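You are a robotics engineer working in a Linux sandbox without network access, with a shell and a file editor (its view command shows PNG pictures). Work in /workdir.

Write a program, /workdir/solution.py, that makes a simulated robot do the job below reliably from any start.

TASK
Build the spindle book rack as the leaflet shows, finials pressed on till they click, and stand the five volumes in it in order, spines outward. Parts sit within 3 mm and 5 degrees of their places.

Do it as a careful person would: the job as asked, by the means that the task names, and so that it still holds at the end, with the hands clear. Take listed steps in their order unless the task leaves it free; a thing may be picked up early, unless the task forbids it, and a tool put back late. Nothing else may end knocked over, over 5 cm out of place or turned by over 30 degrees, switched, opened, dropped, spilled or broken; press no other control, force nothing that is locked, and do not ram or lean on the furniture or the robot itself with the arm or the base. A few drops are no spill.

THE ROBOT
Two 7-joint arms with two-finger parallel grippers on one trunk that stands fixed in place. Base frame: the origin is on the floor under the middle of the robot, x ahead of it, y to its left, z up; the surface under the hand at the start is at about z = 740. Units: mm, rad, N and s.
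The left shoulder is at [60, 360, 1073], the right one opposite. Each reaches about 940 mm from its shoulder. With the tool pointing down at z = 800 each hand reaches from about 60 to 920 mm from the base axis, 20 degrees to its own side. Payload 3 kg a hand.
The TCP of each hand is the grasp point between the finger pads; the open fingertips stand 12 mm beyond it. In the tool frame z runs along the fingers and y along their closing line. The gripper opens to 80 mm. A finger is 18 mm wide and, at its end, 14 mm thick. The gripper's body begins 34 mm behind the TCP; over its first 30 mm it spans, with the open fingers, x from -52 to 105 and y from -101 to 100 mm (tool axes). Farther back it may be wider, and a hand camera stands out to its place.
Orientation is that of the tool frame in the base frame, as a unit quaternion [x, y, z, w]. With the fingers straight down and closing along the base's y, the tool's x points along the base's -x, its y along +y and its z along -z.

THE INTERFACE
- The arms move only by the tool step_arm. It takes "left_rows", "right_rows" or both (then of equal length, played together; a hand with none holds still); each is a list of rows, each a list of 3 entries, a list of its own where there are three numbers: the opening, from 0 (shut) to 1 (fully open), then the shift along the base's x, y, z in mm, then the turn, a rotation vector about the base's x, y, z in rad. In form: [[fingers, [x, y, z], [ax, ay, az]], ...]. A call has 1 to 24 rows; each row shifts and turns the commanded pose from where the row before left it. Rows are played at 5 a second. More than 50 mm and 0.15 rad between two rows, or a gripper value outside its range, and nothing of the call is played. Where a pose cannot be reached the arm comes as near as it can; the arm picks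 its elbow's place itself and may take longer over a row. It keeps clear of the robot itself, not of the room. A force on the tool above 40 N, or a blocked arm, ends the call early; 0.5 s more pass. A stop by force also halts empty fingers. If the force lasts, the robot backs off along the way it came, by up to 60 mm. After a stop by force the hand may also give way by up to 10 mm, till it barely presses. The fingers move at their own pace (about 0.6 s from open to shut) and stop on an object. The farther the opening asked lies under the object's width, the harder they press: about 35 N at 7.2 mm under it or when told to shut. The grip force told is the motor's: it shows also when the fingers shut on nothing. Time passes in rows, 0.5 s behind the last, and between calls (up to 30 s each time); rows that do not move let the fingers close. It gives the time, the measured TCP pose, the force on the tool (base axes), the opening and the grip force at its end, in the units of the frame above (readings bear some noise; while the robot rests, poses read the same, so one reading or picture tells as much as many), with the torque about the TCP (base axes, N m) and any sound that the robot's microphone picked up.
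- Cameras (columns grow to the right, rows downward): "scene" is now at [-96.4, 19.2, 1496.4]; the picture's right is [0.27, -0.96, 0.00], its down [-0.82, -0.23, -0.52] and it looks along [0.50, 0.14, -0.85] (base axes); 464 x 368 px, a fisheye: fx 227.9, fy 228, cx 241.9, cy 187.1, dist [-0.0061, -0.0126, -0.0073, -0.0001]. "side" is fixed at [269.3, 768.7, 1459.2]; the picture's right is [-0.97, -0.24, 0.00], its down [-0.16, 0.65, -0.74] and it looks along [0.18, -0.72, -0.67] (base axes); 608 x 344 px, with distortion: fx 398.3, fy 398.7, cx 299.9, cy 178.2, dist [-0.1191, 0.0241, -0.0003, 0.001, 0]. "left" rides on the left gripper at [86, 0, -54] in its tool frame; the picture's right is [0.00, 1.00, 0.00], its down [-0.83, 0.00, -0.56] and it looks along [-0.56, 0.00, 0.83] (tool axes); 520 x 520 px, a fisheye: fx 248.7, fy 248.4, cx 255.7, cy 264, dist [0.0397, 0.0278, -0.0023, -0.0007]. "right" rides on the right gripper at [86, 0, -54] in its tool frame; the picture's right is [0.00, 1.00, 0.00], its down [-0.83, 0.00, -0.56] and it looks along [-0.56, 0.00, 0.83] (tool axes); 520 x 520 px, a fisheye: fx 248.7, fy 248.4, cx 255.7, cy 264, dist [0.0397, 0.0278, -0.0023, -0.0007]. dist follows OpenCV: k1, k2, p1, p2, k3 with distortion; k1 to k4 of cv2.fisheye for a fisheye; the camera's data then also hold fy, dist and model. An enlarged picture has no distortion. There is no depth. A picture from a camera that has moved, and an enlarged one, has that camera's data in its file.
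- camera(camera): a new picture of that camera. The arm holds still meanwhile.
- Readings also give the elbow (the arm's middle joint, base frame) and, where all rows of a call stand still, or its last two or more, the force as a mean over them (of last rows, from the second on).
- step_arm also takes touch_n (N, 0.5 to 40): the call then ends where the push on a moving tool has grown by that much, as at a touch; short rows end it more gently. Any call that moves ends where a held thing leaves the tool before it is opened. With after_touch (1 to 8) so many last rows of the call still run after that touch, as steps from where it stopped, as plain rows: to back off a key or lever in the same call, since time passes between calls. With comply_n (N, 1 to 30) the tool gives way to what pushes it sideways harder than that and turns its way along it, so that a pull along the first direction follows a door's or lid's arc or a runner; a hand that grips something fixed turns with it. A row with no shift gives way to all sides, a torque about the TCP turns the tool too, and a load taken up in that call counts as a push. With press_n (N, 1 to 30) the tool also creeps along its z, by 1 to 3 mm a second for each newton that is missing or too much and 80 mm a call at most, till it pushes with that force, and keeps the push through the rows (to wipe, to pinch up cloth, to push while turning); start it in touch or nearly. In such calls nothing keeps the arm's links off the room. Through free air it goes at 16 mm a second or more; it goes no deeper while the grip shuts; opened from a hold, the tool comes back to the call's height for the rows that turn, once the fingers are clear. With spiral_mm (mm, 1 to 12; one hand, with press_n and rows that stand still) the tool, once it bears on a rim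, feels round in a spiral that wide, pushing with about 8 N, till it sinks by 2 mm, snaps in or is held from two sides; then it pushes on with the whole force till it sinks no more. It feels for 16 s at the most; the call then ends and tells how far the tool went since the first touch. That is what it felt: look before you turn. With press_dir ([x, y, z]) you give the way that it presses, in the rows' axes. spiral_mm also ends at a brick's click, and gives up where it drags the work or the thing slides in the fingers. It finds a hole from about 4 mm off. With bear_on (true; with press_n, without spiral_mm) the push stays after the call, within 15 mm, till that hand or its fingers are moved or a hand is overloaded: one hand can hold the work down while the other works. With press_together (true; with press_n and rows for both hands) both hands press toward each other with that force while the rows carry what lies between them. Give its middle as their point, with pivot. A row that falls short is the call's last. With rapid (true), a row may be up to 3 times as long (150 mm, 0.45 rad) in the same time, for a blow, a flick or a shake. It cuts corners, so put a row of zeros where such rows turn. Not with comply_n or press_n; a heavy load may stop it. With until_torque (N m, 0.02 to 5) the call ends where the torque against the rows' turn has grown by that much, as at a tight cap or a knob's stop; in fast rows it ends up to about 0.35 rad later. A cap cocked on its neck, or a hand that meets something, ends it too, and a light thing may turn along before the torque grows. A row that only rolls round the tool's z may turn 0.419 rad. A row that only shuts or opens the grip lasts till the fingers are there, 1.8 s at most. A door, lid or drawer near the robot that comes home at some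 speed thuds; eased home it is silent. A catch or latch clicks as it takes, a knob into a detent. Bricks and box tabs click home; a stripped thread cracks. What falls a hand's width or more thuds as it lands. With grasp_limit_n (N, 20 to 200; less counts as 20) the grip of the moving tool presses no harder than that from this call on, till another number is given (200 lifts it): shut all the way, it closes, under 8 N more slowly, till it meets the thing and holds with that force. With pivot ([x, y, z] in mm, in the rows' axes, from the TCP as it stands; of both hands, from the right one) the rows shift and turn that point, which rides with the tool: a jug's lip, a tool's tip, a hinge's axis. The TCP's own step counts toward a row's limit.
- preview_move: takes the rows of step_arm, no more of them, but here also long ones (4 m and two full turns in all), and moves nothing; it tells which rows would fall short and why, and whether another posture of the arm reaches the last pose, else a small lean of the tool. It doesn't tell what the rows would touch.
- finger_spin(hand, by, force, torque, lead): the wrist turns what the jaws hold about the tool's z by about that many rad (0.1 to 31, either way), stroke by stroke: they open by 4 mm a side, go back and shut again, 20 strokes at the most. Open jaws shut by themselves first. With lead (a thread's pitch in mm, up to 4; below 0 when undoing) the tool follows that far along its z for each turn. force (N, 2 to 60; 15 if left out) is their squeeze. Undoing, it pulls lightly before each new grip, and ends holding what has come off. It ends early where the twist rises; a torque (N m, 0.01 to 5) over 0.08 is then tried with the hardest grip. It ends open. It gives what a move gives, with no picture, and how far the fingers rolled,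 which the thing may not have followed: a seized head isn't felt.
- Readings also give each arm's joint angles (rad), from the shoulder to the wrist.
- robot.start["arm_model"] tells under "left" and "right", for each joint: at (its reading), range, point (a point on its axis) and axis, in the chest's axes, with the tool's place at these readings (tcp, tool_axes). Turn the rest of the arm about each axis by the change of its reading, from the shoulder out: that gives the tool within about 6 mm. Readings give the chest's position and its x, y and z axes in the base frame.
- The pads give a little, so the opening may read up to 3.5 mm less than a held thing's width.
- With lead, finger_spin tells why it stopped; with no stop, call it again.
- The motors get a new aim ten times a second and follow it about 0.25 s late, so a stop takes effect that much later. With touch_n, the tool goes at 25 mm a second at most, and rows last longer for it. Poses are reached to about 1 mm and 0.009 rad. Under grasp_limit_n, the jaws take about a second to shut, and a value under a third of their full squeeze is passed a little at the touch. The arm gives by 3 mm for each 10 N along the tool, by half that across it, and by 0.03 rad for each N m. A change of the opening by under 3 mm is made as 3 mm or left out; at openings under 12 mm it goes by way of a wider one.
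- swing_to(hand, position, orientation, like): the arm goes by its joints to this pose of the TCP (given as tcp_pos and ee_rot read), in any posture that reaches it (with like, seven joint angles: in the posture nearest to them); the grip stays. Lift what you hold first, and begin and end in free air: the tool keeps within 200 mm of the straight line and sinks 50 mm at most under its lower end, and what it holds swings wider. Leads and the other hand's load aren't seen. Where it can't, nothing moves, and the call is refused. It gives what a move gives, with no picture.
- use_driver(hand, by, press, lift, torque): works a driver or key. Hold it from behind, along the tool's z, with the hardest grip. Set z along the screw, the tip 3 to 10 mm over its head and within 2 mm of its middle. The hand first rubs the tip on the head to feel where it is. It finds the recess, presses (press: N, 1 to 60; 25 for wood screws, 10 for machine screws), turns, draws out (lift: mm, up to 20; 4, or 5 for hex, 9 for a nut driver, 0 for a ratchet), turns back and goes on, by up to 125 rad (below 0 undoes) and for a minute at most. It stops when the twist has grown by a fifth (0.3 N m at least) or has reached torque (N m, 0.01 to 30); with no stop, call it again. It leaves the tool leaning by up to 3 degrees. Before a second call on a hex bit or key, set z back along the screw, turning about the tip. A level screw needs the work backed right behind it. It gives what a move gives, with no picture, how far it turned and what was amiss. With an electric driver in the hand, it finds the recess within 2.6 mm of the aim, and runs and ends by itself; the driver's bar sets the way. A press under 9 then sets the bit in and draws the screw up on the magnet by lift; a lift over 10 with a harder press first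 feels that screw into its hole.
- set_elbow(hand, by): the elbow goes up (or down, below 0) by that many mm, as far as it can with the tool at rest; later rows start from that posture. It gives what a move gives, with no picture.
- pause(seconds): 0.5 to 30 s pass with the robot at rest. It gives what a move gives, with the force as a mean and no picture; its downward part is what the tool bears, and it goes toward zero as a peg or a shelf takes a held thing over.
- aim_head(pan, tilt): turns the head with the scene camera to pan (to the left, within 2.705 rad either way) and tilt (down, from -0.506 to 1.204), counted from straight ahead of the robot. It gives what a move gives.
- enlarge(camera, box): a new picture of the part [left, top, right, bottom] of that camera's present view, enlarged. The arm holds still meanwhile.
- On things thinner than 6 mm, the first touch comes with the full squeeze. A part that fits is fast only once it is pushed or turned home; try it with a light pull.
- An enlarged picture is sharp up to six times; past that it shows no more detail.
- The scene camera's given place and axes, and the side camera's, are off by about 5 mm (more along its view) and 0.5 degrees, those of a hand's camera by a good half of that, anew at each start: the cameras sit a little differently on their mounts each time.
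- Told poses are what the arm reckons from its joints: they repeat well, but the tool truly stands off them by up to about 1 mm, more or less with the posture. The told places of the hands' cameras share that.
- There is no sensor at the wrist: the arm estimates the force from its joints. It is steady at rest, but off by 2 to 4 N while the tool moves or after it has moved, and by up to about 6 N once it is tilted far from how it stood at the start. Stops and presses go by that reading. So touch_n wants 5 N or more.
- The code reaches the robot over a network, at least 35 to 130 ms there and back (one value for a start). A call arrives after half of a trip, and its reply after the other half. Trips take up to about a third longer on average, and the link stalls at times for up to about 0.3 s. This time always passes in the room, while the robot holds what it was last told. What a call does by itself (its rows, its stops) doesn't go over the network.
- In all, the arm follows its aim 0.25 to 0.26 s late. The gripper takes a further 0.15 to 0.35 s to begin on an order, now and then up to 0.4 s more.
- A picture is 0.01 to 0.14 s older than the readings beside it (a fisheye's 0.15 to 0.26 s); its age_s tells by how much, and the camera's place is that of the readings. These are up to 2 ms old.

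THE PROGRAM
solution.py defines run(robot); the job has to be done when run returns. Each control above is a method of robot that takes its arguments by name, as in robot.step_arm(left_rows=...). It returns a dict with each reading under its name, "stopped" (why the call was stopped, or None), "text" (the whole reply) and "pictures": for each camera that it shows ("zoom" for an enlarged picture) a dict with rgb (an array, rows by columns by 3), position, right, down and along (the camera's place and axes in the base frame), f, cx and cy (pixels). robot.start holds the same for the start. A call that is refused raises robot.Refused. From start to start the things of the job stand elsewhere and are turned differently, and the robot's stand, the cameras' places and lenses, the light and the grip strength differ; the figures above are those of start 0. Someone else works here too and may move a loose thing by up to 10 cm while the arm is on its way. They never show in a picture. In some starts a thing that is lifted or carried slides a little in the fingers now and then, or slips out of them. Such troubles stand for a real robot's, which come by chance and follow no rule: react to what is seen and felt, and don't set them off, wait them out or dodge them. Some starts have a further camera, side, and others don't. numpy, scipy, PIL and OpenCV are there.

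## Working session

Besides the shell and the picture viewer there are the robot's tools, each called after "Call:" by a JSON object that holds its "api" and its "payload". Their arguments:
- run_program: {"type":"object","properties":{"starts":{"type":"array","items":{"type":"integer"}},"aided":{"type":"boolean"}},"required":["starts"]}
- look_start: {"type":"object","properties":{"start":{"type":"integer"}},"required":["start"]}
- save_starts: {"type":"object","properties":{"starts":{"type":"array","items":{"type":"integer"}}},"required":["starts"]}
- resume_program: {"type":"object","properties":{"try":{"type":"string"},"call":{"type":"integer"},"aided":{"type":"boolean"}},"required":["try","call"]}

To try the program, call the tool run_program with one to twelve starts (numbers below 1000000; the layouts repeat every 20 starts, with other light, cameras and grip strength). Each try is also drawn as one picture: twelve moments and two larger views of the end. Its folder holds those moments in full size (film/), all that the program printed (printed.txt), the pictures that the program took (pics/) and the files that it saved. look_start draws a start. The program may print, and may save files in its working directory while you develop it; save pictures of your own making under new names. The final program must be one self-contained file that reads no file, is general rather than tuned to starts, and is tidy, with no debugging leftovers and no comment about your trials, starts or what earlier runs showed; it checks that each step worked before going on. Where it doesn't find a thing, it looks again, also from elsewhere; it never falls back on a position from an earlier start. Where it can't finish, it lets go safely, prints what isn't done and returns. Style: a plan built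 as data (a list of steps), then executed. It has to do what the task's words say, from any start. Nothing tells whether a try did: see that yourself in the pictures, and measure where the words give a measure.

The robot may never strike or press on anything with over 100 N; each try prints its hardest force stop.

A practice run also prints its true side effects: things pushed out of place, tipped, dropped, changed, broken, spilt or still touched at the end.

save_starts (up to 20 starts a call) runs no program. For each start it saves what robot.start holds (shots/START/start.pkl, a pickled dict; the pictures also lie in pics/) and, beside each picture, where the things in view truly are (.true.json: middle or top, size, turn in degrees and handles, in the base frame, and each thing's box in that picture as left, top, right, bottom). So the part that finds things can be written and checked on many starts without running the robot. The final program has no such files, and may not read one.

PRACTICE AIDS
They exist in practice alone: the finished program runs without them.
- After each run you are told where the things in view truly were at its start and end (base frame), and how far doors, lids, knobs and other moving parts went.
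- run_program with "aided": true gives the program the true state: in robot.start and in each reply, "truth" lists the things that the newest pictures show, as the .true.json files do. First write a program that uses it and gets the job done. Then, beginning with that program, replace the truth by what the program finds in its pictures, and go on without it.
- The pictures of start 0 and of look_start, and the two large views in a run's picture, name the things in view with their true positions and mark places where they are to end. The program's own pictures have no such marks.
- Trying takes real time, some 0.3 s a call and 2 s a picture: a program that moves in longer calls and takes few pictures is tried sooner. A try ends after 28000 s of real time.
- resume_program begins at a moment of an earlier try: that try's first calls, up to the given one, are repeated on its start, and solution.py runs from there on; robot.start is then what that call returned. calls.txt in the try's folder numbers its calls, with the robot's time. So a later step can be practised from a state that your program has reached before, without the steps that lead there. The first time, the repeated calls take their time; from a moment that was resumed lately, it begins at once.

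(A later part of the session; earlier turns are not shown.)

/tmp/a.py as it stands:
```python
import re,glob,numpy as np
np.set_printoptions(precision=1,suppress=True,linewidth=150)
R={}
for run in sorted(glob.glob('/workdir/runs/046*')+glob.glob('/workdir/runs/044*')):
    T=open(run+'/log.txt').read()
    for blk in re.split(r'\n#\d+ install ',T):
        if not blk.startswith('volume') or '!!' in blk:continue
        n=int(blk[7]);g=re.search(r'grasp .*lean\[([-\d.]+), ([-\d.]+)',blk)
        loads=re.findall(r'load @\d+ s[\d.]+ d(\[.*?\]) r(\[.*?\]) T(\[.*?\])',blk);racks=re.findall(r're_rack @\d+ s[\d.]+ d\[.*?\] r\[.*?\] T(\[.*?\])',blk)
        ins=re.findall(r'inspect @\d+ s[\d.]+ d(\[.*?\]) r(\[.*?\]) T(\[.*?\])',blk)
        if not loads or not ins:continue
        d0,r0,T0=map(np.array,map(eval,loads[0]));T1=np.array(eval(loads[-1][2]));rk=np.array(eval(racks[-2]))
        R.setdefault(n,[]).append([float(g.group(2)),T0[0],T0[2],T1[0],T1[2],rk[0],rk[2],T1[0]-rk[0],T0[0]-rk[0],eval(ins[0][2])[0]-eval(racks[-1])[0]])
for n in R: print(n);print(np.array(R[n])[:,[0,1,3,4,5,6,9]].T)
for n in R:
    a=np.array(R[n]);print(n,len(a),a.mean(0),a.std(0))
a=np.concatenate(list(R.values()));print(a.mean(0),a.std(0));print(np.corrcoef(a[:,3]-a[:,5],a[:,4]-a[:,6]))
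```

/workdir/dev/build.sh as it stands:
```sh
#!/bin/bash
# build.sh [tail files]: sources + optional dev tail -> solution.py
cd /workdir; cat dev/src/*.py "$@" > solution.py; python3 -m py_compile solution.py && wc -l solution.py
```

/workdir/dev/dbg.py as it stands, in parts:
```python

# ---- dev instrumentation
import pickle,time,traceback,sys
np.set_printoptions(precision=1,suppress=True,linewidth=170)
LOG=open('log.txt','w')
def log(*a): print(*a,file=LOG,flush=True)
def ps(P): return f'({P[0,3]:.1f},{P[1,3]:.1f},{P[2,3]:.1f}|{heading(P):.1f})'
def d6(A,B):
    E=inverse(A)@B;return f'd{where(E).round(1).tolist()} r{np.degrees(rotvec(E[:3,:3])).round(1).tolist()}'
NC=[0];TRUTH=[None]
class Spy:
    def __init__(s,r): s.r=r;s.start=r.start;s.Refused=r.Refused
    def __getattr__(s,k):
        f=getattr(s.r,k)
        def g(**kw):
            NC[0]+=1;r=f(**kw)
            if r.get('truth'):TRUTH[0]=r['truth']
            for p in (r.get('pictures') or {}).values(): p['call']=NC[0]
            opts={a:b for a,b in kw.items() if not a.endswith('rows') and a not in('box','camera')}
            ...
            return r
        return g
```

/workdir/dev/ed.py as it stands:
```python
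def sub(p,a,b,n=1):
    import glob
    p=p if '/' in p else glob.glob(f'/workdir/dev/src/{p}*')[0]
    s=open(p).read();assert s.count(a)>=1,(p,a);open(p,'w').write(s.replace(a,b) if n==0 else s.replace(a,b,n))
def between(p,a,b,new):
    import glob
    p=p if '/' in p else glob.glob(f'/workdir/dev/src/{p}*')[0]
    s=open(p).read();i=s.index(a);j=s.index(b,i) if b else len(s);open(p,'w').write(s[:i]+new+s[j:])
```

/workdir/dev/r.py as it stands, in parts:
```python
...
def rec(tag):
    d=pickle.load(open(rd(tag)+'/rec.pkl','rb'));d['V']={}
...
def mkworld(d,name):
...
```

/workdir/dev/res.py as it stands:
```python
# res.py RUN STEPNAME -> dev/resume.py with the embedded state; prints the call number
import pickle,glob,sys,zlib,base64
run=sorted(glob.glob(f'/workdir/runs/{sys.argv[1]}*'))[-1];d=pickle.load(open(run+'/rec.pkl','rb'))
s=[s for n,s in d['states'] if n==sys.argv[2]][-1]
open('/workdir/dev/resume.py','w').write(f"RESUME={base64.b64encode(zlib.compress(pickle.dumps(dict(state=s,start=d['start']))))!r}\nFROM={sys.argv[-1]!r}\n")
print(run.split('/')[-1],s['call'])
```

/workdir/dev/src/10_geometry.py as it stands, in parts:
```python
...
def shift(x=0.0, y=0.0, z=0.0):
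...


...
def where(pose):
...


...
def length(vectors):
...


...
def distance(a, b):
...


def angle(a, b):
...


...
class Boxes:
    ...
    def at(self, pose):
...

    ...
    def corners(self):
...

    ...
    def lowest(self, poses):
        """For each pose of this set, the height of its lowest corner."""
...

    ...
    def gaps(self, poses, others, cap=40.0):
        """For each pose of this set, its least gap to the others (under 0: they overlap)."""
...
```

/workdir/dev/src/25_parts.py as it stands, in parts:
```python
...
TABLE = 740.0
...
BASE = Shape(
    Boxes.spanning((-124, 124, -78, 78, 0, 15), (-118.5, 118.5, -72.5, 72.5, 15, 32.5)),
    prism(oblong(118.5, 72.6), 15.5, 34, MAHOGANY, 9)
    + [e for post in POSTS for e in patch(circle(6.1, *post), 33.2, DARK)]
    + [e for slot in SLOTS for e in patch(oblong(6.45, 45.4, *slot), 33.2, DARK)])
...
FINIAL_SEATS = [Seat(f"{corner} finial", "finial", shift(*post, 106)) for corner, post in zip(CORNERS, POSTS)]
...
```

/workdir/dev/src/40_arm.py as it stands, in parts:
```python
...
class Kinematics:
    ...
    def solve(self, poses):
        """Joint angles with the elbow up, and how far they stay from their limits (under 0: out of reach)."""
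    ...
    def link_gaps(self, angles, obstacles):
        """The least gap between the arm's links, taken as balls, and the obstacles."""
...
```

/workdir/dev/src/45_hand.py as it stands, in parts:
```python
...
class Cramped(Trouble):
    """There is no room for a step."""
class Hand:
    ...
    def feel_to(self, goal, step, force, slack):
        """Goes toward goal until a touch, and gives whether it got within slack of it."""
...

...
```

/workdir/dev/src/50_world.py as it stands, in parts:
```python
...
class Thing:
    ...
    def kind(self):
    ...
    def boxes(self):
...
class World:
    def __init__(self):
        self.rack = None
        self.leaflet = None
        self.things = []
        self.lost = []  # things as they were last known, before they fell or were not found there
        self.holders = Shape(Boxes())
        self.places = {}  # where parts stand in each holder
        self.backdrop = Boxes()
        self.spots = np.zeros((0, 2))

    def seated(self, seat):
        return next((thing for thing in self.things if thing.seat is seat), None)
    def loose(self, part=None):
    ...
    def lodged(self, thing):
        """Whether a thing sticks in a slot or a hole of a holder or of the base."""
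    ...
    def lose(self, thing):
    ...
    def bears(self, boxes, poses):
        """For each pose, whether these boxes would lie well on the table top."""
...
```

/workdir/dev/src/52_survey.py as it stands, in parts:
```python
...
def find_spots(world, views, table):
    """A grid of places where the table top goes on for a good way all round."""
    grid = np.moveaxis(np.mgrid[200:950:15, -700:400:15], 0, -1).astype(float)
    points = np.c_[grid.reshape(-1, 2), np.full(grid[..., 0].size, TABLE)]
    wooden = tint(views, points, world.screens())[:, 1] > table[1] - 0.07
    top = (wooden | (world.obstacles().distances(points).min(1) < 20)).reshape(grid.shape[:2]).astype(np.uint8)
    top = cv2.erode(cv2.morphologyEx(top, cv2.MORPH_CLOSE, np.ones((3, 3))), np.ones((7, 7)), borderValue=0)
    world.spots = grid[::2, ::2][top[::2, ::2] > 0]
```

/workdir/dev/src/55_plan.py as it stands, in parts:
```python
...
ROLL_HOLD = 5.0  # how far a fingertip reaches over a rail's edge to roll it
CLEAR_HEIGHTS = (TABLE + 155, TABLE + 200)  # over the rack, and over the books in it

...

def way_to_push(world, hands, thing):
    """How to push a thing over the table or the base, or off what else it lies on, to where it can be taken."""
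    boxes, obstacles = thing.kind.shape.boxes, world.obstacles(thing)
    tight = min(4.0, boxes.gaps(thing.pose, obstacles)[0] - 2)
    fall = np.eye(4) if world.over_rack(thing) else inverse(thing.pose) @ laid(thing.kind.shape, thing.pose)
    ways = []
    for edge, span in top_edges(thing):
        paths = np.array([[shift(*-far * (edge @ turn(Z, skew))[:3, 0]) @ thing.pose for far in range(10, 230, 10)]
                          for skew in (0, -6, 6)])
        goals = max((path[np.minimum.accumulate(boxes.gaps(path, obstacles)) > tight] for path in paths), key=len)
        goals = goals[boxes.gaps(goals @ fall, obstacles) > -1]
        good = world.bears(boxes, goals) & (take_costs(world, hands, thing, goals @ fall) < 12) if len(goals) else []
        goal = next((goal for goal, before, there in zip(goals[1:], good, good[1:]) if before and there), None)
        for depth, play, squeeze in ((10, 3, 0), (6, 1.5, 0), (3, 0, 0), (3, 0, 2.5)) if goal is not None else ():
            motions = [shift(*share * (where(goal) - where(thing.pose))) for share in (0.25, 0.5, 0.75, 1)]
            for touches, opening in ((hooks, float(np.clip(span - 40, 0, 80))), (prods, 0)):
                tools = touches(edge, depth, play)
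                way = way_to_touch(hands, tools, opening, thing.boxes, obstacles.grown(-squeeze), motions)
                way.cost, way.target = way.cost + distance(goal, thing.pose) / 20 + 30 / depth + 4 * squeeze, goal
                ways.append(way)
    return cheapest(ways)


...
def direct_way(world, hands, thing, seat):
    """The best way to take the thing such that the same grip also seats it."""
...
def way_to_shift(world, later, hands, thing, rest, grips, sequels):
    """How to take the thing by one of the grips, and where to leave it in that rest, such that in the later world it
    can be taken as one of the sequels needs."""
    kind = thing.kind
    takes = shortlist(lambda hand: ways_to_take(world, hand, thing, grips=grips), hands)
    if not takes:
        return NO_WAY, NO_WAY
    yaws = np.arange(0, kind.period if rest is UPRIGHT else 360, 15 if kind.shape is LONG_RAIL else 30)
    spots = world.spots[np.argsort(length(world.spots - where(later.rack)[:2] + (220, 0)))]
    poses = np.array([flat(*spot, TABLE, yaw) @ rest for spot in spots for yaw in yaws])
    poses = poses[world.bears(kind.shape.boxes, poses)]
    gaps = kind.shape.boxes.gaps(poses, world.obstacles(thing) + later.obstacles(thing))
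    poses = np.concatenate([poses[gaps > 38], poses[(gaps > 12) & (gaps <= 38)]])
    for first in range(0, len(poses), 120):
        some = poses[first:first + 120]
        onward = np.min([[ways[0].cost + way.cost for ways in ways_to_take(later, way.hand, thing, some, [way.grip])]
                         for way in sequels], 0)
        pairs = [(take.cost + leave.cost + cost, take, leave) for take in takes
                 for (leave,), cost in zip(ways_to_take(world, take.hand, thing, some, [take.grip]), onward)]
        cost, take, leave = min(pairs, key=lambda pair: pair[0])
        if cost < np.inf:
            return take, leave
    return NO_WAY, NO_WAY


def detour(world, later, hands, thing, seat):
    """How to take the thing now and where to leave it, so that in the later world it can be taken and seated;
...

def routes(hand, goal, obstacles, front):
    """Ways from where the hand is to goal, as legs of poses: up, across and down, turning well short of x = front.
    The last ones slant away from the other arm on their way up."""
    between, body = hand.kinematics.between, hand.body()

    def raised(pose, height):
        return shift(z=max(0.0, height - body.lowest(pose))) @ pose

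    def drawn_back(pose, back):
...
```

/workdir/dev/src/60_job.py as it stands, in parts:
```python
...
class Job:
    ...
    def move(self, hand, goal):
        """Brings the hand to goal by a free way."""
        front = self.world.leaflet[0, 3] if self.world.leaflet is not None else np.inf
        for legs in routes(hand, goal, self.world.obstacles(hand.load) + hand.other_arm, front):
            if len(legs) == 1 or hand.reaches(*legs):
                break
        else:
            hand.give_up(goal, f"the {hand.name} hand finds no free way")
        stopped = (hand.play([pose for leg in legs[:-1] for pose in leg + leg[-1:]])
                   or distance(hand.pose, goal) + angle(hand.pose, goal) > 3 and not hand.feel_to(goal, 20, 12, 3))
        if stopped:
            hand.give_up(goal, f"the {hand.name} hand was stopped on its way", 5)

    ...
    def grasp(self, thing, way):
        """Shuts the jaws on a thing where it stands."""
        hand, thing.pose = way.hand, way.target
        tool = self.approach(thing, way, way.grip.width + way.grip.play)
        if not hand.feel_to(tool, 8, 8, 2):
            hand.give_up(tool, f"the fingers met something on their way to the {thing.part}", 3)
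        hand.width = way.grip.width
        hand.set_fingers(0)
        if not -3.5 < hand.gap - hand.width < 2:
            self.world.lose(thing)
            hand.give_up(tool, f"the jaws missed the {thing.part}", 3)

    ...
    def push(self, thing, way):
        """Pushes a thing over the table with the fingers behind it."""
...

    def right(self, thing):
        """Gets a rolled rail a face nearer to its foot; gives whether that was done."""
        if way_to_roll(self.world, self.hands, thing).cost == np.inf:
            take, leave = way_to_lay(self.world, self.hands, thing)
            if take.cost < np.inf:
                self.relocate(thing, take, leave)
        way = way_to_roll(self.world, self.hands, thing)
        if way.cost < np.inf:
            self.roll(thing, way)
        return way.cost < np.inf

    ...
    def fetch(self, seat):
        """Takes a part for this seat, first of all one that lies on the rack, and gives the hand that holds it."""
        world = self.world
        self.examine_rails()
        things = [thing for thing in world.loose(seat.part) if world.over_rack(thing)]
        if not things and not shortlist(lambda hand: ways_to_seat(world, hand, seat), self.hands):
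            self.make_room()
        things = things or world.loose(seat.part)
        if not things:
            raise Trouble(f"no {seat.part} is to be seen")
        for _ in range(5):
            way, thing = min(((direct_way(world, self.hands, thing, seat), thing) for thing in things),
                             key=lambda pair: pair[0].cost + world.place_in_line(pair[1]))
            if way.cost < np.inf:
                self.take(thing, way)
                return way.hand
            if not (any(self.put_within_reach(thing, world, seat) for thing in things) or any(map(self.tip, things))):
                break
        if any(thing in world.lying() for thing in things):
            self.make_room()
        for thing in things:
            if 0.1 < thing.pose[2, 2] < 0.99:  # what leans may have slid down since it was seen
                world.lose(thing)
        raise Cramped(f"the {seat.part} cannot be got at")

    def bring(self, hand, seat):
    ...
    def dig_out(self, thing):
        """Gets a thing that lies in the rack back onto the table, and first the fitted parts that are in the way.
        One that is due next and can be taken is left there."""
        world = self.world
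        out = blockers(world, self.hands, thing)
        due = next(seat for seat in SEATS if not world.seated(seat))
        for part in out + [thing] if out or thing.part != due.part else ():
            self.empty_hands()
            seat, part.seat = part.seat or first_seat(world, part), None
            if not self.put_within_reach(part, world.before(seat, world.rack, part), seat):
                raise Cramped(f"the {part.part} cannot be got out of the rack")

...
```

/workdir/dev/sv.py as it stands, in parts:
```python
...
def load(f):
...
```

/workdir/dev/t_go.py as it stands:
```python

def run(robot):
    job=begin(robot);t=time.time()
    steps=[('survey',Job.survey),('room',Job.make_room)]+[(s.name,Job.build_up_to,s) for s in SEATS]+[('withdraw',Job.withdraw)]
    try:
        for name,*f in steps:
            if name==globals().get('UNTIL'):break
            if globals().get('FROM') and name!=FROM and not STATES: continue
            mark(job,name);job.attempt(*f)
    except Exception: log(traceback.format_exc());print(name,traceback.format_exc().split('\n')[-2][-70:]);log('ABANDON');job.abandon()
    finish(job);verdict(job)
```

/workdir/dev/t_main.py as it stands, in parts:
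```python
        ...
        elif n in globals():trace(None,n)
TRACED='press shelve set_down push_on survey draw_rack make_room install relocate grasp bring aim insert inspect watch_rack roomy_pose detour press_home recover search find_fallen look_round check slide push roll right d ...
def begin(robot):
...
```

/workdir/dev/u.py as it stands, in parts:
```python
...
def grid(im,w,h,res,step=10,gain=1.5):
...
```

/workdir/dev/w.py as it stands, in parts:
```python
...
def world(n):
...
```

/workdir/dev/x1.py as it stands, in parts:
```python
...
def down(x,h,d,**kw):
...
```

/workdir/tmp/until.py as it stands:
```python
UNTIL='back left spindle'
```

```bash
cd /workdir; cat > tmp/d.py <<'E'
import glob,pickle,numpy as np
for f in sorted(glob.glob('/workdir/runs/067*/rec.pkl')+glob.glob('/workdir/runs/070*/rec.pkl'))[:22]:
    S=pickle.load(open(f,'rb'))['states'];s=S[0][1];sp=s['spots']
    m=[int(sp[sp[:,1]==y,0].min()) if (sp[:,1]==y).any() else 0 for y in range(-550,300,90)]
    print(f[-16:-8],'rack',int(s['rack'][0,3]),int(S[-1][1]['rack'][0,3]),'leaf',int(s['leaflet'][0,3]),m,'p5',np.percentile(sp[:,0],5),'fin',sorted(int(P[0,3]) for p,P,k in s['things'] if p=='finial'))
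E
dev/py tmp/d.py
```

```text
start360 rack 517 496 leaf 635 [290, 290, 290, 290, 290, 290, 290, 290, 290, 320] p5 320.0 fin [278, 286, 342, 654]
start361 rack 509 510 leaf 633 [290, 290, 290, 290, 290, 290, 290, 290, 320, 350] p5 320.0 fin [367, 457, 513, 698]
start362 rack 726 698 leaf 833 [500, 500, 500, 500, 500, 500, 500, 500, 500, 500] p5 500.0 fin [506, 556, 602, 784]
start363 rack 561 544 leaf 684 [350, 350, 350, 350, 350, 350, 350, 350, 350, 380] p5 380.0 fin [337, 413, 647, 756]
start364 rack 530 495 leaf 634 [290, 290, 290, 290, 290, 290, 290, 290, 320, 350] p5 320.0 fin [304, 327, 355, 391]
start365 rack 716 695 leaf 834 [500, 500, 500, 500, 500, 500, 500, 500, 500, 530] p5 500.0 fin [526, 551, 564, 828]
start366 rack 582 542 leaf 682 [350, 350, 350, 350, 350, 350, 350, 350, 350, 380] p5 380.0 fin [349, 370, 409, 462]
start367 rack 515 497 leaf 634 [290, 290, 290, 290, 290, 290, 290, 290, 290, 320] p5 320.0 fin [277, 316, 359, 403]
start368 rack 719 686 leaf 833 [500, 500, 500, 500, 500, 500, 500, 500, 500, 560] p5 500.0 fin [489, 514, 609, 688]
start369 rack 542 544 leaf 684 [350, 350, 350, 350, 320, 350, 350, 350, 350, 350] p5 350.0 fin [408, 411, 422, 464]
start370 rack 675 673 leaf 838 [500, 500, 500, 500, 500, 500, 500, 500, 500, 530] p5 500.0 fin [489, 509, 565, 743]
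start371 rack 765 734 leaf 883 [560, 560, 560, 560, 560, 560, 560, 560, 560, 620] p5 560.0 fin [546, 614, 621, 740]
start372 rack 654 654 leaf 785 [440, 440, 440, 440, 440, 440, 440, 440, 440, 470] p5 440.0 fin [452, 459, 526, 816]
start373 rack 576 550 leaf 685 [380, 380, 350, 350, 350, 350, 350, 350, 350, 350] p5 380.0 fin [380, 406, 434, 583]
start374 rack 572 536 leaf 683 [350, 350, 350, 350, 350, 350, 350, 350, 350, 380] p5 380.0 fin [351, 373, 439, 515]
start375 rack 710 510 leaf 834 [500, 500, 500, 500, 500, 500, 500, 500, 500, 500] p5 500.0 fin [508, 592, 594, 600]
start376 rack 715 696 leaf 833 [500, 500, 500, 500, 500, 500, 500, 500, 530, 590] p5 500.0 fin [489, 534, 562, 887]
start377 rack 678 639 leaf 785 [440, 440, 440, 440, 440, 440, 440, 440, 440, 470] p5 440.0 fin [453, 459, 782, 825]
start378 rack 657 646 leaf 785 [440, 440, 440, 440, 440, 440, 440, 440, 440, 500] p5 440.0 fin [420, 431, 459, 606]
start379 rack 505 494 leaf 634 [290, 290, 290, 290, 290, 290, 290, 290, 320, 350] p5 320.0 fin [271, 291, 323, 339]
start380 rack 518 498 leaf 634 [290, 290, 290, 290, 290, 290, 290, 290, 290, 290] p5 320.0 fin [277, 286, 343, 655]
start381 rack 510 510 leaf 633 [290, 290, 290, 290, 290, 290, 290, 290, 320, 350] p5 320.0 fin [368, 456, 511, 698]
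```

```bash
cd /workdir; dev/py - <<'E'
from ed import *
sub('50','''        self.spots = np.zeros((0, 2))
''','''        self.spots = np.zeros((0, 2))
        self.brink = 0.0  # the x of the table's front edge
''')
sub('52','''    world.spots = grid[::2, ::2][top[::2, ::2] > 0]
''','''    world.spots = grid[::2, ::2][top[::2, ::2] > 0]
    world.brink = np.percentile(grid[top > 0][:, 0], 1) - 52
''')
sub('55','''CLEAR_HEIGHTS = (''','''INLAND = 115.0  # how far from the table's edge a part has to fall, so as not to roll off
CLEAR_HEIGHTS = (''')
sub('55','''    spots = world.spots[np.argsort(length(world.spots - where(later.rack)[:2] + (220, 0)))]
''','''    handy = max(later.rack[0, 3] - 220, world.brink + INLAND), later.rack[1, 3]
    spots = world.spots[np.argsort(length(world.spots - handy))]
''')
sub('55','''                         for way in sequels], 0)
        pairs''','''                         for way in sequels], 0) + np.maximum(world.brink + INLAND - some[:, 0, 3], 0) / 15
        pairs''')
between('55','def routes(hand, goal, obstacles, front):',None,'''def routes(world, hand, goal):
    """Ways from where the hand is to goal, as legs of poses: up, across and down. The first ones keep a load well over
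    the table, later ones turn well short of the leaflet, and the last slant away from the other arm on their way up."""
    between, body = hand.kinematics.between, hand.body()
    obstacles = world.obstacles(hand.load) + hand.other_arm
    front = np.inf if world.leaflet is None else world.leaflet[0, 3]

    def raised(pose, height, inland):
        return shift(max(0.0, world.brink + inland - pose[0, 3]), 0, max(0.0, height - body.lowest(pose))) @ pose

    def drawn_back(pose, back):
        return shift(min(0.0, front - back - pose[0, 3])) @ pose

    def free(legs, margins):
        poses = np.array([pose for leg in legs for pose in leg])
        if any((body.gaps(np.array(leg), obstacles) < margin).any() for leg, margin in zip(legs, margins)):
            return False
        angles, spare = hand.kinematics.solve(poses)
        return spare.min() > 0.02 and hand.kinematics.link_gaps(angles, obstacles).min() > 0

    start = hand.pose
    tight = min(10.0, body.gaps(np.array([start, goal]), obstacles).min() - 1)
    legs = [between(start, goal, 15)]
    if distance(start, goal) < 70 and angle(start, goal) < 25 and free(legs, [tight]):
        yield legs
    inlands = (INLAND, 0.7 * INLAND, -np.inf) if hand.load else (-np.inf,)
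    for away, margin, inland, back, height in itertools.product((0, 50), (20, 6), inlands, (-1000, 130, 200, 270),
                                                                CLEAR_HEIGHTS):
        over = [raised(pose, height, inland) for pose in (shift(away, away * hand.side) @ start, goal)]
        stops = [over[0], drawn_back(over[0], back), drawn_back(over[1], back), over[1]]
        across = [raised(pose, height, inland) for a, b in zip(stops, stops[1:])
                  for pose in between(a, b, 14 if hand.load else 35)]
        legs = [between(start, over[0], 25), across, between(over[1], goal, 20)]
        ends = min(tight, 6 if inland > 0 else 0)
        if free(legs, [ends, min(margin, body.gaps(np.array(over), obstacles).min() - 1), ends]):
            yield legs
''')
sub('60','''        front = self.world.leaflet[0, 3] if self.world.leaflet is not None else np.inf
        for legs in routes(hand, goal, self.world.obstacles(hand.load) + hand.other_arm, front):''','''        for legs in routes(self.world, hand, goal):''')
sub('60','''        if not hand.feel_to(tool, 8, 8, 2):''','''        if not hand.feel_to(tool, 8, 8, 4 - hand.clearance):''')
sub('55','''def way_to_push(world, hands, thing):
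    """How to push a thing over the table or the base, or off what else it lies on, to where it can be taken."""''','''def way_to_push(world, hands, thing, anyhow=False):
    """How to push a thing over the table or the base, or off what else it lies on, to where it can be taken; or else
    anyhow, just some way."""''')
sub('55','''        goals = goals[boxes.gaps(goals @ fall, obstacles) > -1]
''','''        nearby = goals[:4][-1] if anyhow and len(goals) > 1 and world.bears(boxes, goals[:4]).all() else None
        goals = goals[boxes.gaps(goals @ fall, obstacles) > -1]
''')
sub('55','''if before and there), None)
''','''if before and there), nearby)
''')
sub('60','''    def right(self, thing):''','''    def stir(self, thing):
        """When nothing else has helped, pushes a fallen thing some way, each time another, for it to lie otherwise."""
        standing = thing.boxes.corners()[:, 2].max() > TABLE + 60 and thing.pose[2, 2] > 0.9
        if self.hands[0].clearance < 0 and not standing:
            way = way_to_push(self.world, self.hands, thing, anyhow=True)
            if way.cost < np.inf:
                way.hand.setbacks.append((way.tool, 12))
                self.push(thing, way)

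    def right(self, thing):''')
sub('60','''        for thing in things:
            if 0.1 < thing.pose[2, 2] < 0.99:  # what leans may have slid down since it was seen
                world.lose(thing)
''','''        for thing in things:
            self.stir(thing)
            if 0.1 < thing.pose[2, 2] < 0.99:  # what leans may have slid down since it was seen
                world.lose(thing)
''')
sub('60','''                raise Cramped(f"the {part.part} cannot be got out of the rack")''','''                self.stir(part)
                raise Cramped(f"the {part.part} cannot be got out of the rack")''')
E
sed -i "s/dig_out tip'/dig_out tip stir'/" dev/t_main.py; grep -n "routes(" dev/*.py tmp/*.py | head; dev/build.sh; awk 'length>120{print FILENAME":"FNR}' dev/src/*.py
cat > tmp/b.py <<'E'
from t1 import *
d=rec('070_start373');W,H=mkworld(d,'divider 4')
t=W.loose('divider')[0];print(ps(t.pose),W.lodged(t),t.kind.shape.boxes.gaps(t.pose,W.holders.boxes+BASE.boxes.at(W.rack)))
for c in (2,-1):
  for h in H:h.clearance=c
  for a in (False,True):
    w=way_to_push(W,H,t,a);print(c,a,round(w.cost,1),w.hand and (w.hand.name,ps(w.tool),ps(w.target)))
import time
for run in ('070_start380','070_start372','070_start382','070_start379'):
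  d=rec(run);W,H=mkworld(d,'back left finial');W.brink=W.spots[:,0].min()-52;print(run,W.brink,ps(W.rack))
  for t,seat in zip(W.loose('finial'),FINIAL_SEATS):
    t0=time.time();dw=direct_way(W,H,t,seat);a,b=detour(W,W,H,t,seat)
    print(' ',ps(t.pose),round(dw.cost,1),round(a.cost,1),round(b.cost,1),b.hand and ps(b.target),round(time.time()-t0,1))
E
dev/py tmp/b.py
```

```text
2469 solution.py
start360 rack 517 496 leaf 635 [290, 290, 290, 290, 290, 290, 290, 290, 290, 320] p5 320.0 fin [278, 286, 342, 654]
start361 rack 509 510 leaf 633 [290, 290, 290, 290, 290, 290, 290, 290, 320, 350] p5 320.0 fin [367, 457, 513, 698]
start362 rack 726 698 leaf 833 [500, 500, 500, 500, 500, 500, 500, 500, 500, 500] p5 500.0 fin [506, 556, 602, 784]
start363 rack 561 544 leaf 684 [350, 350, 350, 350, 350, 350, 350, 350, 350, 380] p5 380.0 fin [337, 413, 647, 756]
start364 rack 530 495 leaf 634 [290, 290, 290, 290, 290, 290, 290, 290, 320, 350] p5 320.0 fin [304, 327, 355, 391]
start365 rack 716 695 leaf 834 [500, 500, 500, 500, 500, 500, 500, 500, 500, 530] p5 500.0 fin [526, 551, 564, 828]
start366 rack 582 542 leaf 682 [350, 350, 350, 350, 350, 350, 350, 350, 350, 380] p5 380.0 fin [349, 370, 409, 462]
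start367 rack 515 497 leaf 634 [290, 290, 290, 290, 290, 290, 290, 290, 290, 320] p5 320.0 fin [277, 316, 359, 403]
start368 rack 719 686 leaf 833 [500, 500, 500, 500, 500, 500, 500, 500, 500, 560] p5 500.0 fin [489, 514, 609, 688]
start369 rack 542 544 leaf 684 [350, 350, 350, 350, 320, 350, 350, 350, 350, 350] p5 350.0 fin [408, 411, 422, 464]
start370 rack 675 673 leaf 838 [500, 500, 500, 500, 500, 500, 500, 500, 500, 530] p5 500.0 fin [489, 509, 565, 743]
start371 rack 765 734 leaf 883 [560, 560, 560, 560, 560, 560, 560, 560, 560, 620] p5 560.0 fin [546, 614, 621, 740]
start372 rack 654 654 leaf 785 [440, 440, 440, 440, 440, 440, 440, 440, 440, 470] p5 440.0 fin [452, 459, 526, 816]
start373 rack 576 550 leaf 685 [380, 380, 350, 350, 350, 350, 350, 350, 350, 350] p5 380.0 fin [380, 406, 434, 583]
start374 rack 572 536 leaf 683 [350, 350, 350, 350, 350, 350, 350, 350, 350, 380] p5 380.0 fin [351, 373, 439, 515]
start375 rack 710 510 leaf 834 [500, 500, 500, 500, 500, 500, 500, 500, 500, 500] p5 500.0 fin [508, 592, 594, 600]
start376 rack 715 696 leaf 833 [500, 500, 500, 500, 500, 500, 500, 500, 530, 590] p5 500.0 fin [489, 534, 562, 887]
start377 rack 678 639 leaf 785 [440, 440, 440, 440, 440, 440, 440, 440, 440, 470] p5 440.0 fin [453, 459, 782, 825]
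start378 rack 657 646 leaf 785 [440, 440, 440, 440, 440, 440, 440, 440, 440, 500] p5 440.0 fin [420, 431, 459, 606]
start379 rack 505 494 leaf 634 [290, 290, 290, 290, 290, 290, 290, 290, 320, 350] p5 320.0 fin [271, 291, 323, 339]
start380 rack 518 498 leaf 634 [290, 290, 290, 290, 290, 290, 290, 290, 290, 290] p5 320.0 fin [277, 286, 343, 655]
start381 rack 510 510 leaf 633 [290, 290, 290, 290, 290, 290, 290, 290, 320, 350] p5 320.0 fin [368, 456, 511, 698]Traceback (most recent call last):
  File "/workdir/tmp/b.py", line 2, in <module>
    d=rec('070_start373');W,H=mkworld(d,'divider 4')
                              ~~~~~~~^^^^^^^^^^^^^^^
  File "/workdir/dev/r.py", line 25, in mkworld
    W=World();hands=[Hand(R,'right'),Hand(R,'left')]
      ^^^^^
NameError: name 'World' is not defined. Did you mean: 'mkworld'?
```

```bash
cd /workdir; head -3 dev/sv.py; mv tmp/b.py tmp/q2.py; rm tmp/a.py tmp/c.py tmp/d.py; dev/py tmp/q2.py
```

```text
from d import *
def load(f):
    d=pickle.load(open(f,'rb'));vs=[]
(524.6,-80.8,756.3|-89.9) False [-2.93]
2 False inf None
2 True 6.6 ('right', '(462.0,-44.8,776.2|-89.8)', '(564.6,-80.6,756.3|-89.9)')
-1 False inf None
-1 True 6.6 ('right', '(462.0,-44.8,776.2|-89.8)', '(564.6,-80.6,756.3|-89.9)')
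070_start380 238.0 (497.9,124.6,740.3|-89.7)
  (286.2,100.0,749.0|120.0) inf 1.5 2.7 (332.6,147.3,749.0|-150.0) 1.7
  (343.9,-21.8,749.0|31.2) inf 1.2 2.8 (332.6,207.3,749.0|-150.0) 1.4
  (277.8,36.8,749.0|-41.2) inf 1.7 1.4 (364.6,50.0,749.0|180.0) 1.7
  (655.2,-205.6,749.0|-116.9) inf 4.9 5.2 (332.6,207.3,749.0|-150.0) 1.3
070_start372 388.0 (655.2,64.4,739.9|-81.4)
  (459.1,-100.9,749.0|-142.0) 7.3 1.2 1.8 (512.6,12.7,749.0|150.0) 1.7
  (526.7,-371.8,749.0|-130.5) inf 1.4 1.5 (507.3,32.6,749.0|-120.0) 1.6
  (452.9,-297.3,749.0|146.1) 8.3 1.9 1.3 (512.6,42.7,749.0|150.0) 1.8
  (816.8,-212.1,749.0|117.7) inf 9.0 7.5 (512.6,102.7,749.0|150.0) 1.0
070_start382 448.0 (697.6,134.3,739.6|-89.6)
  (571.3,150.5,749.0|-138.0) 6.8 1.8 2.0 (572.6,117.3,749.0|-150.0) 1.1
  (556.2,-62.5,749.0|33.4) inf 2.0 2.0 (567.3,32.6,749.0|-120.0) 1.5
  (505.7,-254.2,749.0|114.2) 4.9 1.6 1.6 (574.6,20.0,749.0|180.0) 1.6
  (785.1,-311.4,749.0|17.8) inf 1.9 2.3 (572.6,12.7,749.0|150.0) 1.4
070_start379 238.0 (494.7,33.8,740.0|-90.6)
  (271.7,123.2,749.0|-6.0) inf 2.1 1.5 (364.6,80.0,749.0|180.0) 1.6
  (339.4,-127.1,749.0|156.1) 8.7 1.4 1.5 (357.3,-202.6,749.0|120.0) 2.0
  (291.3,31.8,749.0|-131.3) 11.0 1.5 1.6 (362.6,12.7,749.0|150.0) 1.9
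  (323.2,-70.7,749.0|49.8) inf 1.7 1.4 (364.6,-40.0,749.0|180.0) 1.7
```

```bash
cd /workdir; python3 dev/res.py 070_start373 'divider 4'; dev/build.sh dev/dbg.py dev/t_main.py dev/resume.py tmp/until.py dev/t_go.py
```

```text
070_start373 364
2669 solution.py
```

Call:
{"api": "resume_program", "payload": {"try": "070_start373", "call": 364, "aided": true}}

```text
start 373: the program ran to its end; ended at 1007 s after 304 calls; force stops 0; side effects: none; picture: runs/071_start373/film.png
truly, at the start (base frame, mm): rack base middle [577.0, 110.0, 757.0], turned -90.0 degrees; spindle middle [637.0, -81.0, 796.0], turned -4.0 degrees; spindle middle [634.0, -131.0, 796.0], turned -4.0 degrees; spindle middle [630.0, -181.0, 796.0], turned -4.0 degrees; spindle middle [627.0, -231.0, 796.0], turned -4.0 degrees; long rail middle [308.0, 47.0, 747.0], turned -90.0 degrees; short rail middle [435.0, 163.0, 747.0], turned -7.0 degrees; short rail middle [414.0, 28.0, 747.0], turned -116.0 degrees; divider middle [524.0, -73.0, 784.0], turned -90.0 degrees; divider middle [524.0, -121.0, 784.0], turned -90.0 degrees; divider middle [524.0, -169.0, 784.0], turned -90.0 degrees; divider middle [524.0, -217.0, 784.0], turned -90.0 degrees; red volume middle [613.0, 431.0, 817.0], turned -90.0 degrees; blue volume middle [477.0, 332.0, 817.0], turned -90.0 degrees; yellow volume middle [613.0, 365.0, 817.0], turned -90.0 degrees; green volume middle [613.0, 299.0, 817.0], turned -90.0 degrees
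truly, at the end (base frame, mm): rack base middle [551.0, 110.0, 757.0], turned -89.0 degrees; spindle middle [637.0, -81.0, 796.0], turned -4.0 degrees; spindle middle [634.0, -131.0, 796.0], turned -4.0 degrees; spindle middle [630.0, -181.0, 796.0], turned -4.0 degrees; spindle middle [627.0, -231.0, 796.0], turned -4.0 degrees; long rail middle [308.0, 47.0, 747.0], turned -90.0 degrees; short rail middle [530.0, -400.0, 747.0], turned -90.0 degrees; short rail middle [381.0, 49.0, 747.0], turned -180.0 degrees; divider middle [544.0, 51.0, 796.0], turned 91.0 degrees; divider middle [543.0, 169.0, 796.0], turned -89.0 degrees; divider middle [544.0, 129.0, 796.0], turned -89.0 degrees; divider middle [544.0, 90.0, 796.0], turned -90.0 degrees; red volume middle [613.0, 431.0, 817.0], turned -90.0 degrees; blue volume middle [477.0, 332.0, 817.0], turned -90.0 degrees; yellow volume middle [613.0, 365.0, 817.0], turned -90.0 degrees; green volume middle [613.0, 299.0, 817.0], turned -90.0 degrees
off: back left spindle:[294.0, 26.7, -12.0]t0 back right spindle:[91.0, 26.7, -12.0]t0 front left spindle:[294.0, 138.7, -12.0]t0 front right spindle:[91.0, 138.7, -12.0]t0 11 clicks 0 217 MB
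```

```bash
cd /workdir; grep -vE 'lift_elbow|swing_back|watch_rack|-> True  $|load @|re_rack' runs/071_start373/log.txt | cut -c1-170 | head -70
```

```text
#364 install divider 4
 #403 detour divider(524.6,-80.8,756.3|-89.9) divider 4
  -> (NOWAY,NOWAY)  
 #403 tip divider(524.6,-80.8,756.3|-89.9)
  -> False  
 #403 stir divider(524.6,-80.8,756.3|-89.9)
 !! the divider cannot be got at
#403 recover 0
 #409 search divider(524.6,-80.8,756.3|-89.9) 110
  #426 find_fallen (.,.)
   -> M(522.4,-81.0,756.4|92.4) s0.81t72 M(520.1,-10.5,768.4|-90.0) s0.36t58 M(548.1,41.2,767.3|-89.8) s0.36t43  (5s)
  search @443 s0.77 d[0.1, 0.1, 0.5] r[0.0, -0.1, -0.8]
#443 install divider 4
 #443 detour divider(522.3,-80.5,756.5|-90.2) divider 4
  -> (NOWAY,NOWAY)  
 #443 tip divider(522.3,-80.5,756.5|-90.2)
  -> False  
 #443 stir divider(522.3,-80.5,756.5|-90.2)
 !! the divider cannot be got at
#443 recover 1
 #449 search divider(522.3,-80.5,756.5|-90.2) 150
  #466 find_fallen (.,.)
   -> M(521.7,-81.1,756.7|91.5) s0.82t72 M(477.3,-34.7,771.8|84.1) s0.37t89 M(518.6,-10.4,773.0|-93.6) s0.35t64  (7s)
  search @483 s0.79 d[0.4, -0.8, 0.5] r[-0.4, -0.3, -0.3]
#483 install divider 4
 #483 detour divider(522.5,-80.5,756.5|-89.4) divider 4
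  -> (Way[right c22.7 [522.0, -49.0, 781.0] yaw0 lean[18.0, 0.0] rel0.0],Way[right c11.2 [500.0, -520.0, 760.0] yaw-30 lean[-0.0, -0.0] rel0.0])  
 #483 relocate divider(522.5,-80.5,756.5|-89.4) Way[right c22.7 [522.0, -49.0, 781.0] yaw0 lean[18.0, 0.0] rel0.0] Way[right c11.2 [500.0, -520.0, 760.0] yaw-30 lean[-0.0
  #483 grasp divider(522.5,-80.5,756.5|-89.4) Way[right c22.7 [522.0, -49.0, 781.0] yaw0 lean[18.0, 0.0] rel0.0]
   resting @489 s0.71 d[0.3, 0.5, -0.0] r[0.1, -0.0, -0.0]
   #491 step_arm {'touch_n': 8} STOP stopped in row 5 (right hand): the force on the tool changed by as much as was asked; the commanded pose now lies on the row's line, 
   -> None gap75.0 
  #493 set_down Way[right c11.2 [500.0, -520.0, 760.0] yaw-30 lean[-0.0, -0.0] rel0.0]
   #495 step_arm {} STOP stopped in row 7 (right hand): the held thing left the tool; the commanded pose is now the measured one SOUND thud heard: thud
stopped in row 7 (right hand
   !! the right hand was stopped on its way
  !! the right hand was stopped on its way
 !! the right hand was stopped on its way
#495 recover 2
 #502 search divider(522.1,-87.9,901.5|90.1) 190
  #519 find_fallen (.,.)
   -> M(521.8,-81.3,756.4|89.9) s0.82t72 M(572.7,58.9,817.1|-89.5) s0.44t87 M(477.5,-35.7,768.8|90.9) s0.43t91  (9s)
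  search @536 s0.81 d[0.8, -1.1, 0.5] r[-0.9, -0.3, -0.6]
#536 install divider 4
 #536 detour divider(522.9,-80.6,755.8|88.2) divider 4
  -> (NOWAY,NOWAY)  
 #536 tip divider(522.9,-80.6,755.8|88.2)
  -> False  
 #536 stir divider(522.9,-80.6,755.8|88.2)
  #536 push divider(522.9,-80.6,755.8|88.2) Way[right c6.8 [460.0, -45.0, 775.0] yaw91 lean[0.0, 0.0] rel0.0]
   resting @542 s0.60 d[-0.2, 0.6, -0.5] r[-0.0, -0.0, 0.0]
   resting @548 s0.27 d[-1.0, -0.7, -1.6] r[-0.4, -0.0, 0.1]
   !! the divider is not where it was
  !! the divider is not where it was
 !! the divider is not where it was
#548 recover 3
 #555 search divider(561.6,-80.5,755.8|88.2) 110
  #572 find_fallen (.,.)
   -> M(552.0,-86.3,756.6|77.7) s0.83t72 M(553.1,36.4,753.8|43.2) s0.71t88 M(561.0,-15.5,770.0|-104.1) s0.40t64  (5s)
  search @589 s0.82 d[-0.5, -0.2, 0.4] r[0.0, -0.1, 0.7]
#589 install divider 4
 #589 detour divider(552.2,-86.1,757.2|80.0) divider 4
  -> (Way[right c21.6 [577.0, -58.0, 782.0] yaw-9 lean[18.0, -0.0] rel0.0],Way[right c11.2 [520.0, -490.0, 760.0] yaw0 lean[0.0, 0.0] rel0.0])  
 #589 relocate divider(552.2,-86.1,757.2|80.0) Way[right c21.6 [577.0, -58.0, 782.0] yaw-9 lean[18.0, -0.0] rel0.0] Way[right c11.2 [520.0, -490.0, 760.0] yaw0 lean[0.0, 
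  #589 grasp divider(552.2,-86.1,757.2|80.0) Way[right c21.6 [577.0, -58.0, 782.0] yaw-9 lean[18.0, -0.0] rel0.0]
   resting @595 s0.75 d[0.5, 0.4, -0.3] r[-0.2, -0.0, 0.1]
   #597 step_arm {'touch_n': 8} STOP stopped in row 5 (right hand): the force on the tool changed by as much as was asked; the commanded pose now lies on the row's line, 
   -> None gap75.0 
  #599 set_down Way[right c11.2 [520.0, -490.0, 760.0] yaw0 lean[0.0, 0.0] rel0.0]
   resting @610 s0.86 d[1.0, 0.4, 0.4] r[0.6, 0.0, -0.0]
```

```bash
cd /workdir; dev/build.sh dev/dbg.py dev/t_main.py dev/t_go.py
```

```text
2666 solution.py
```

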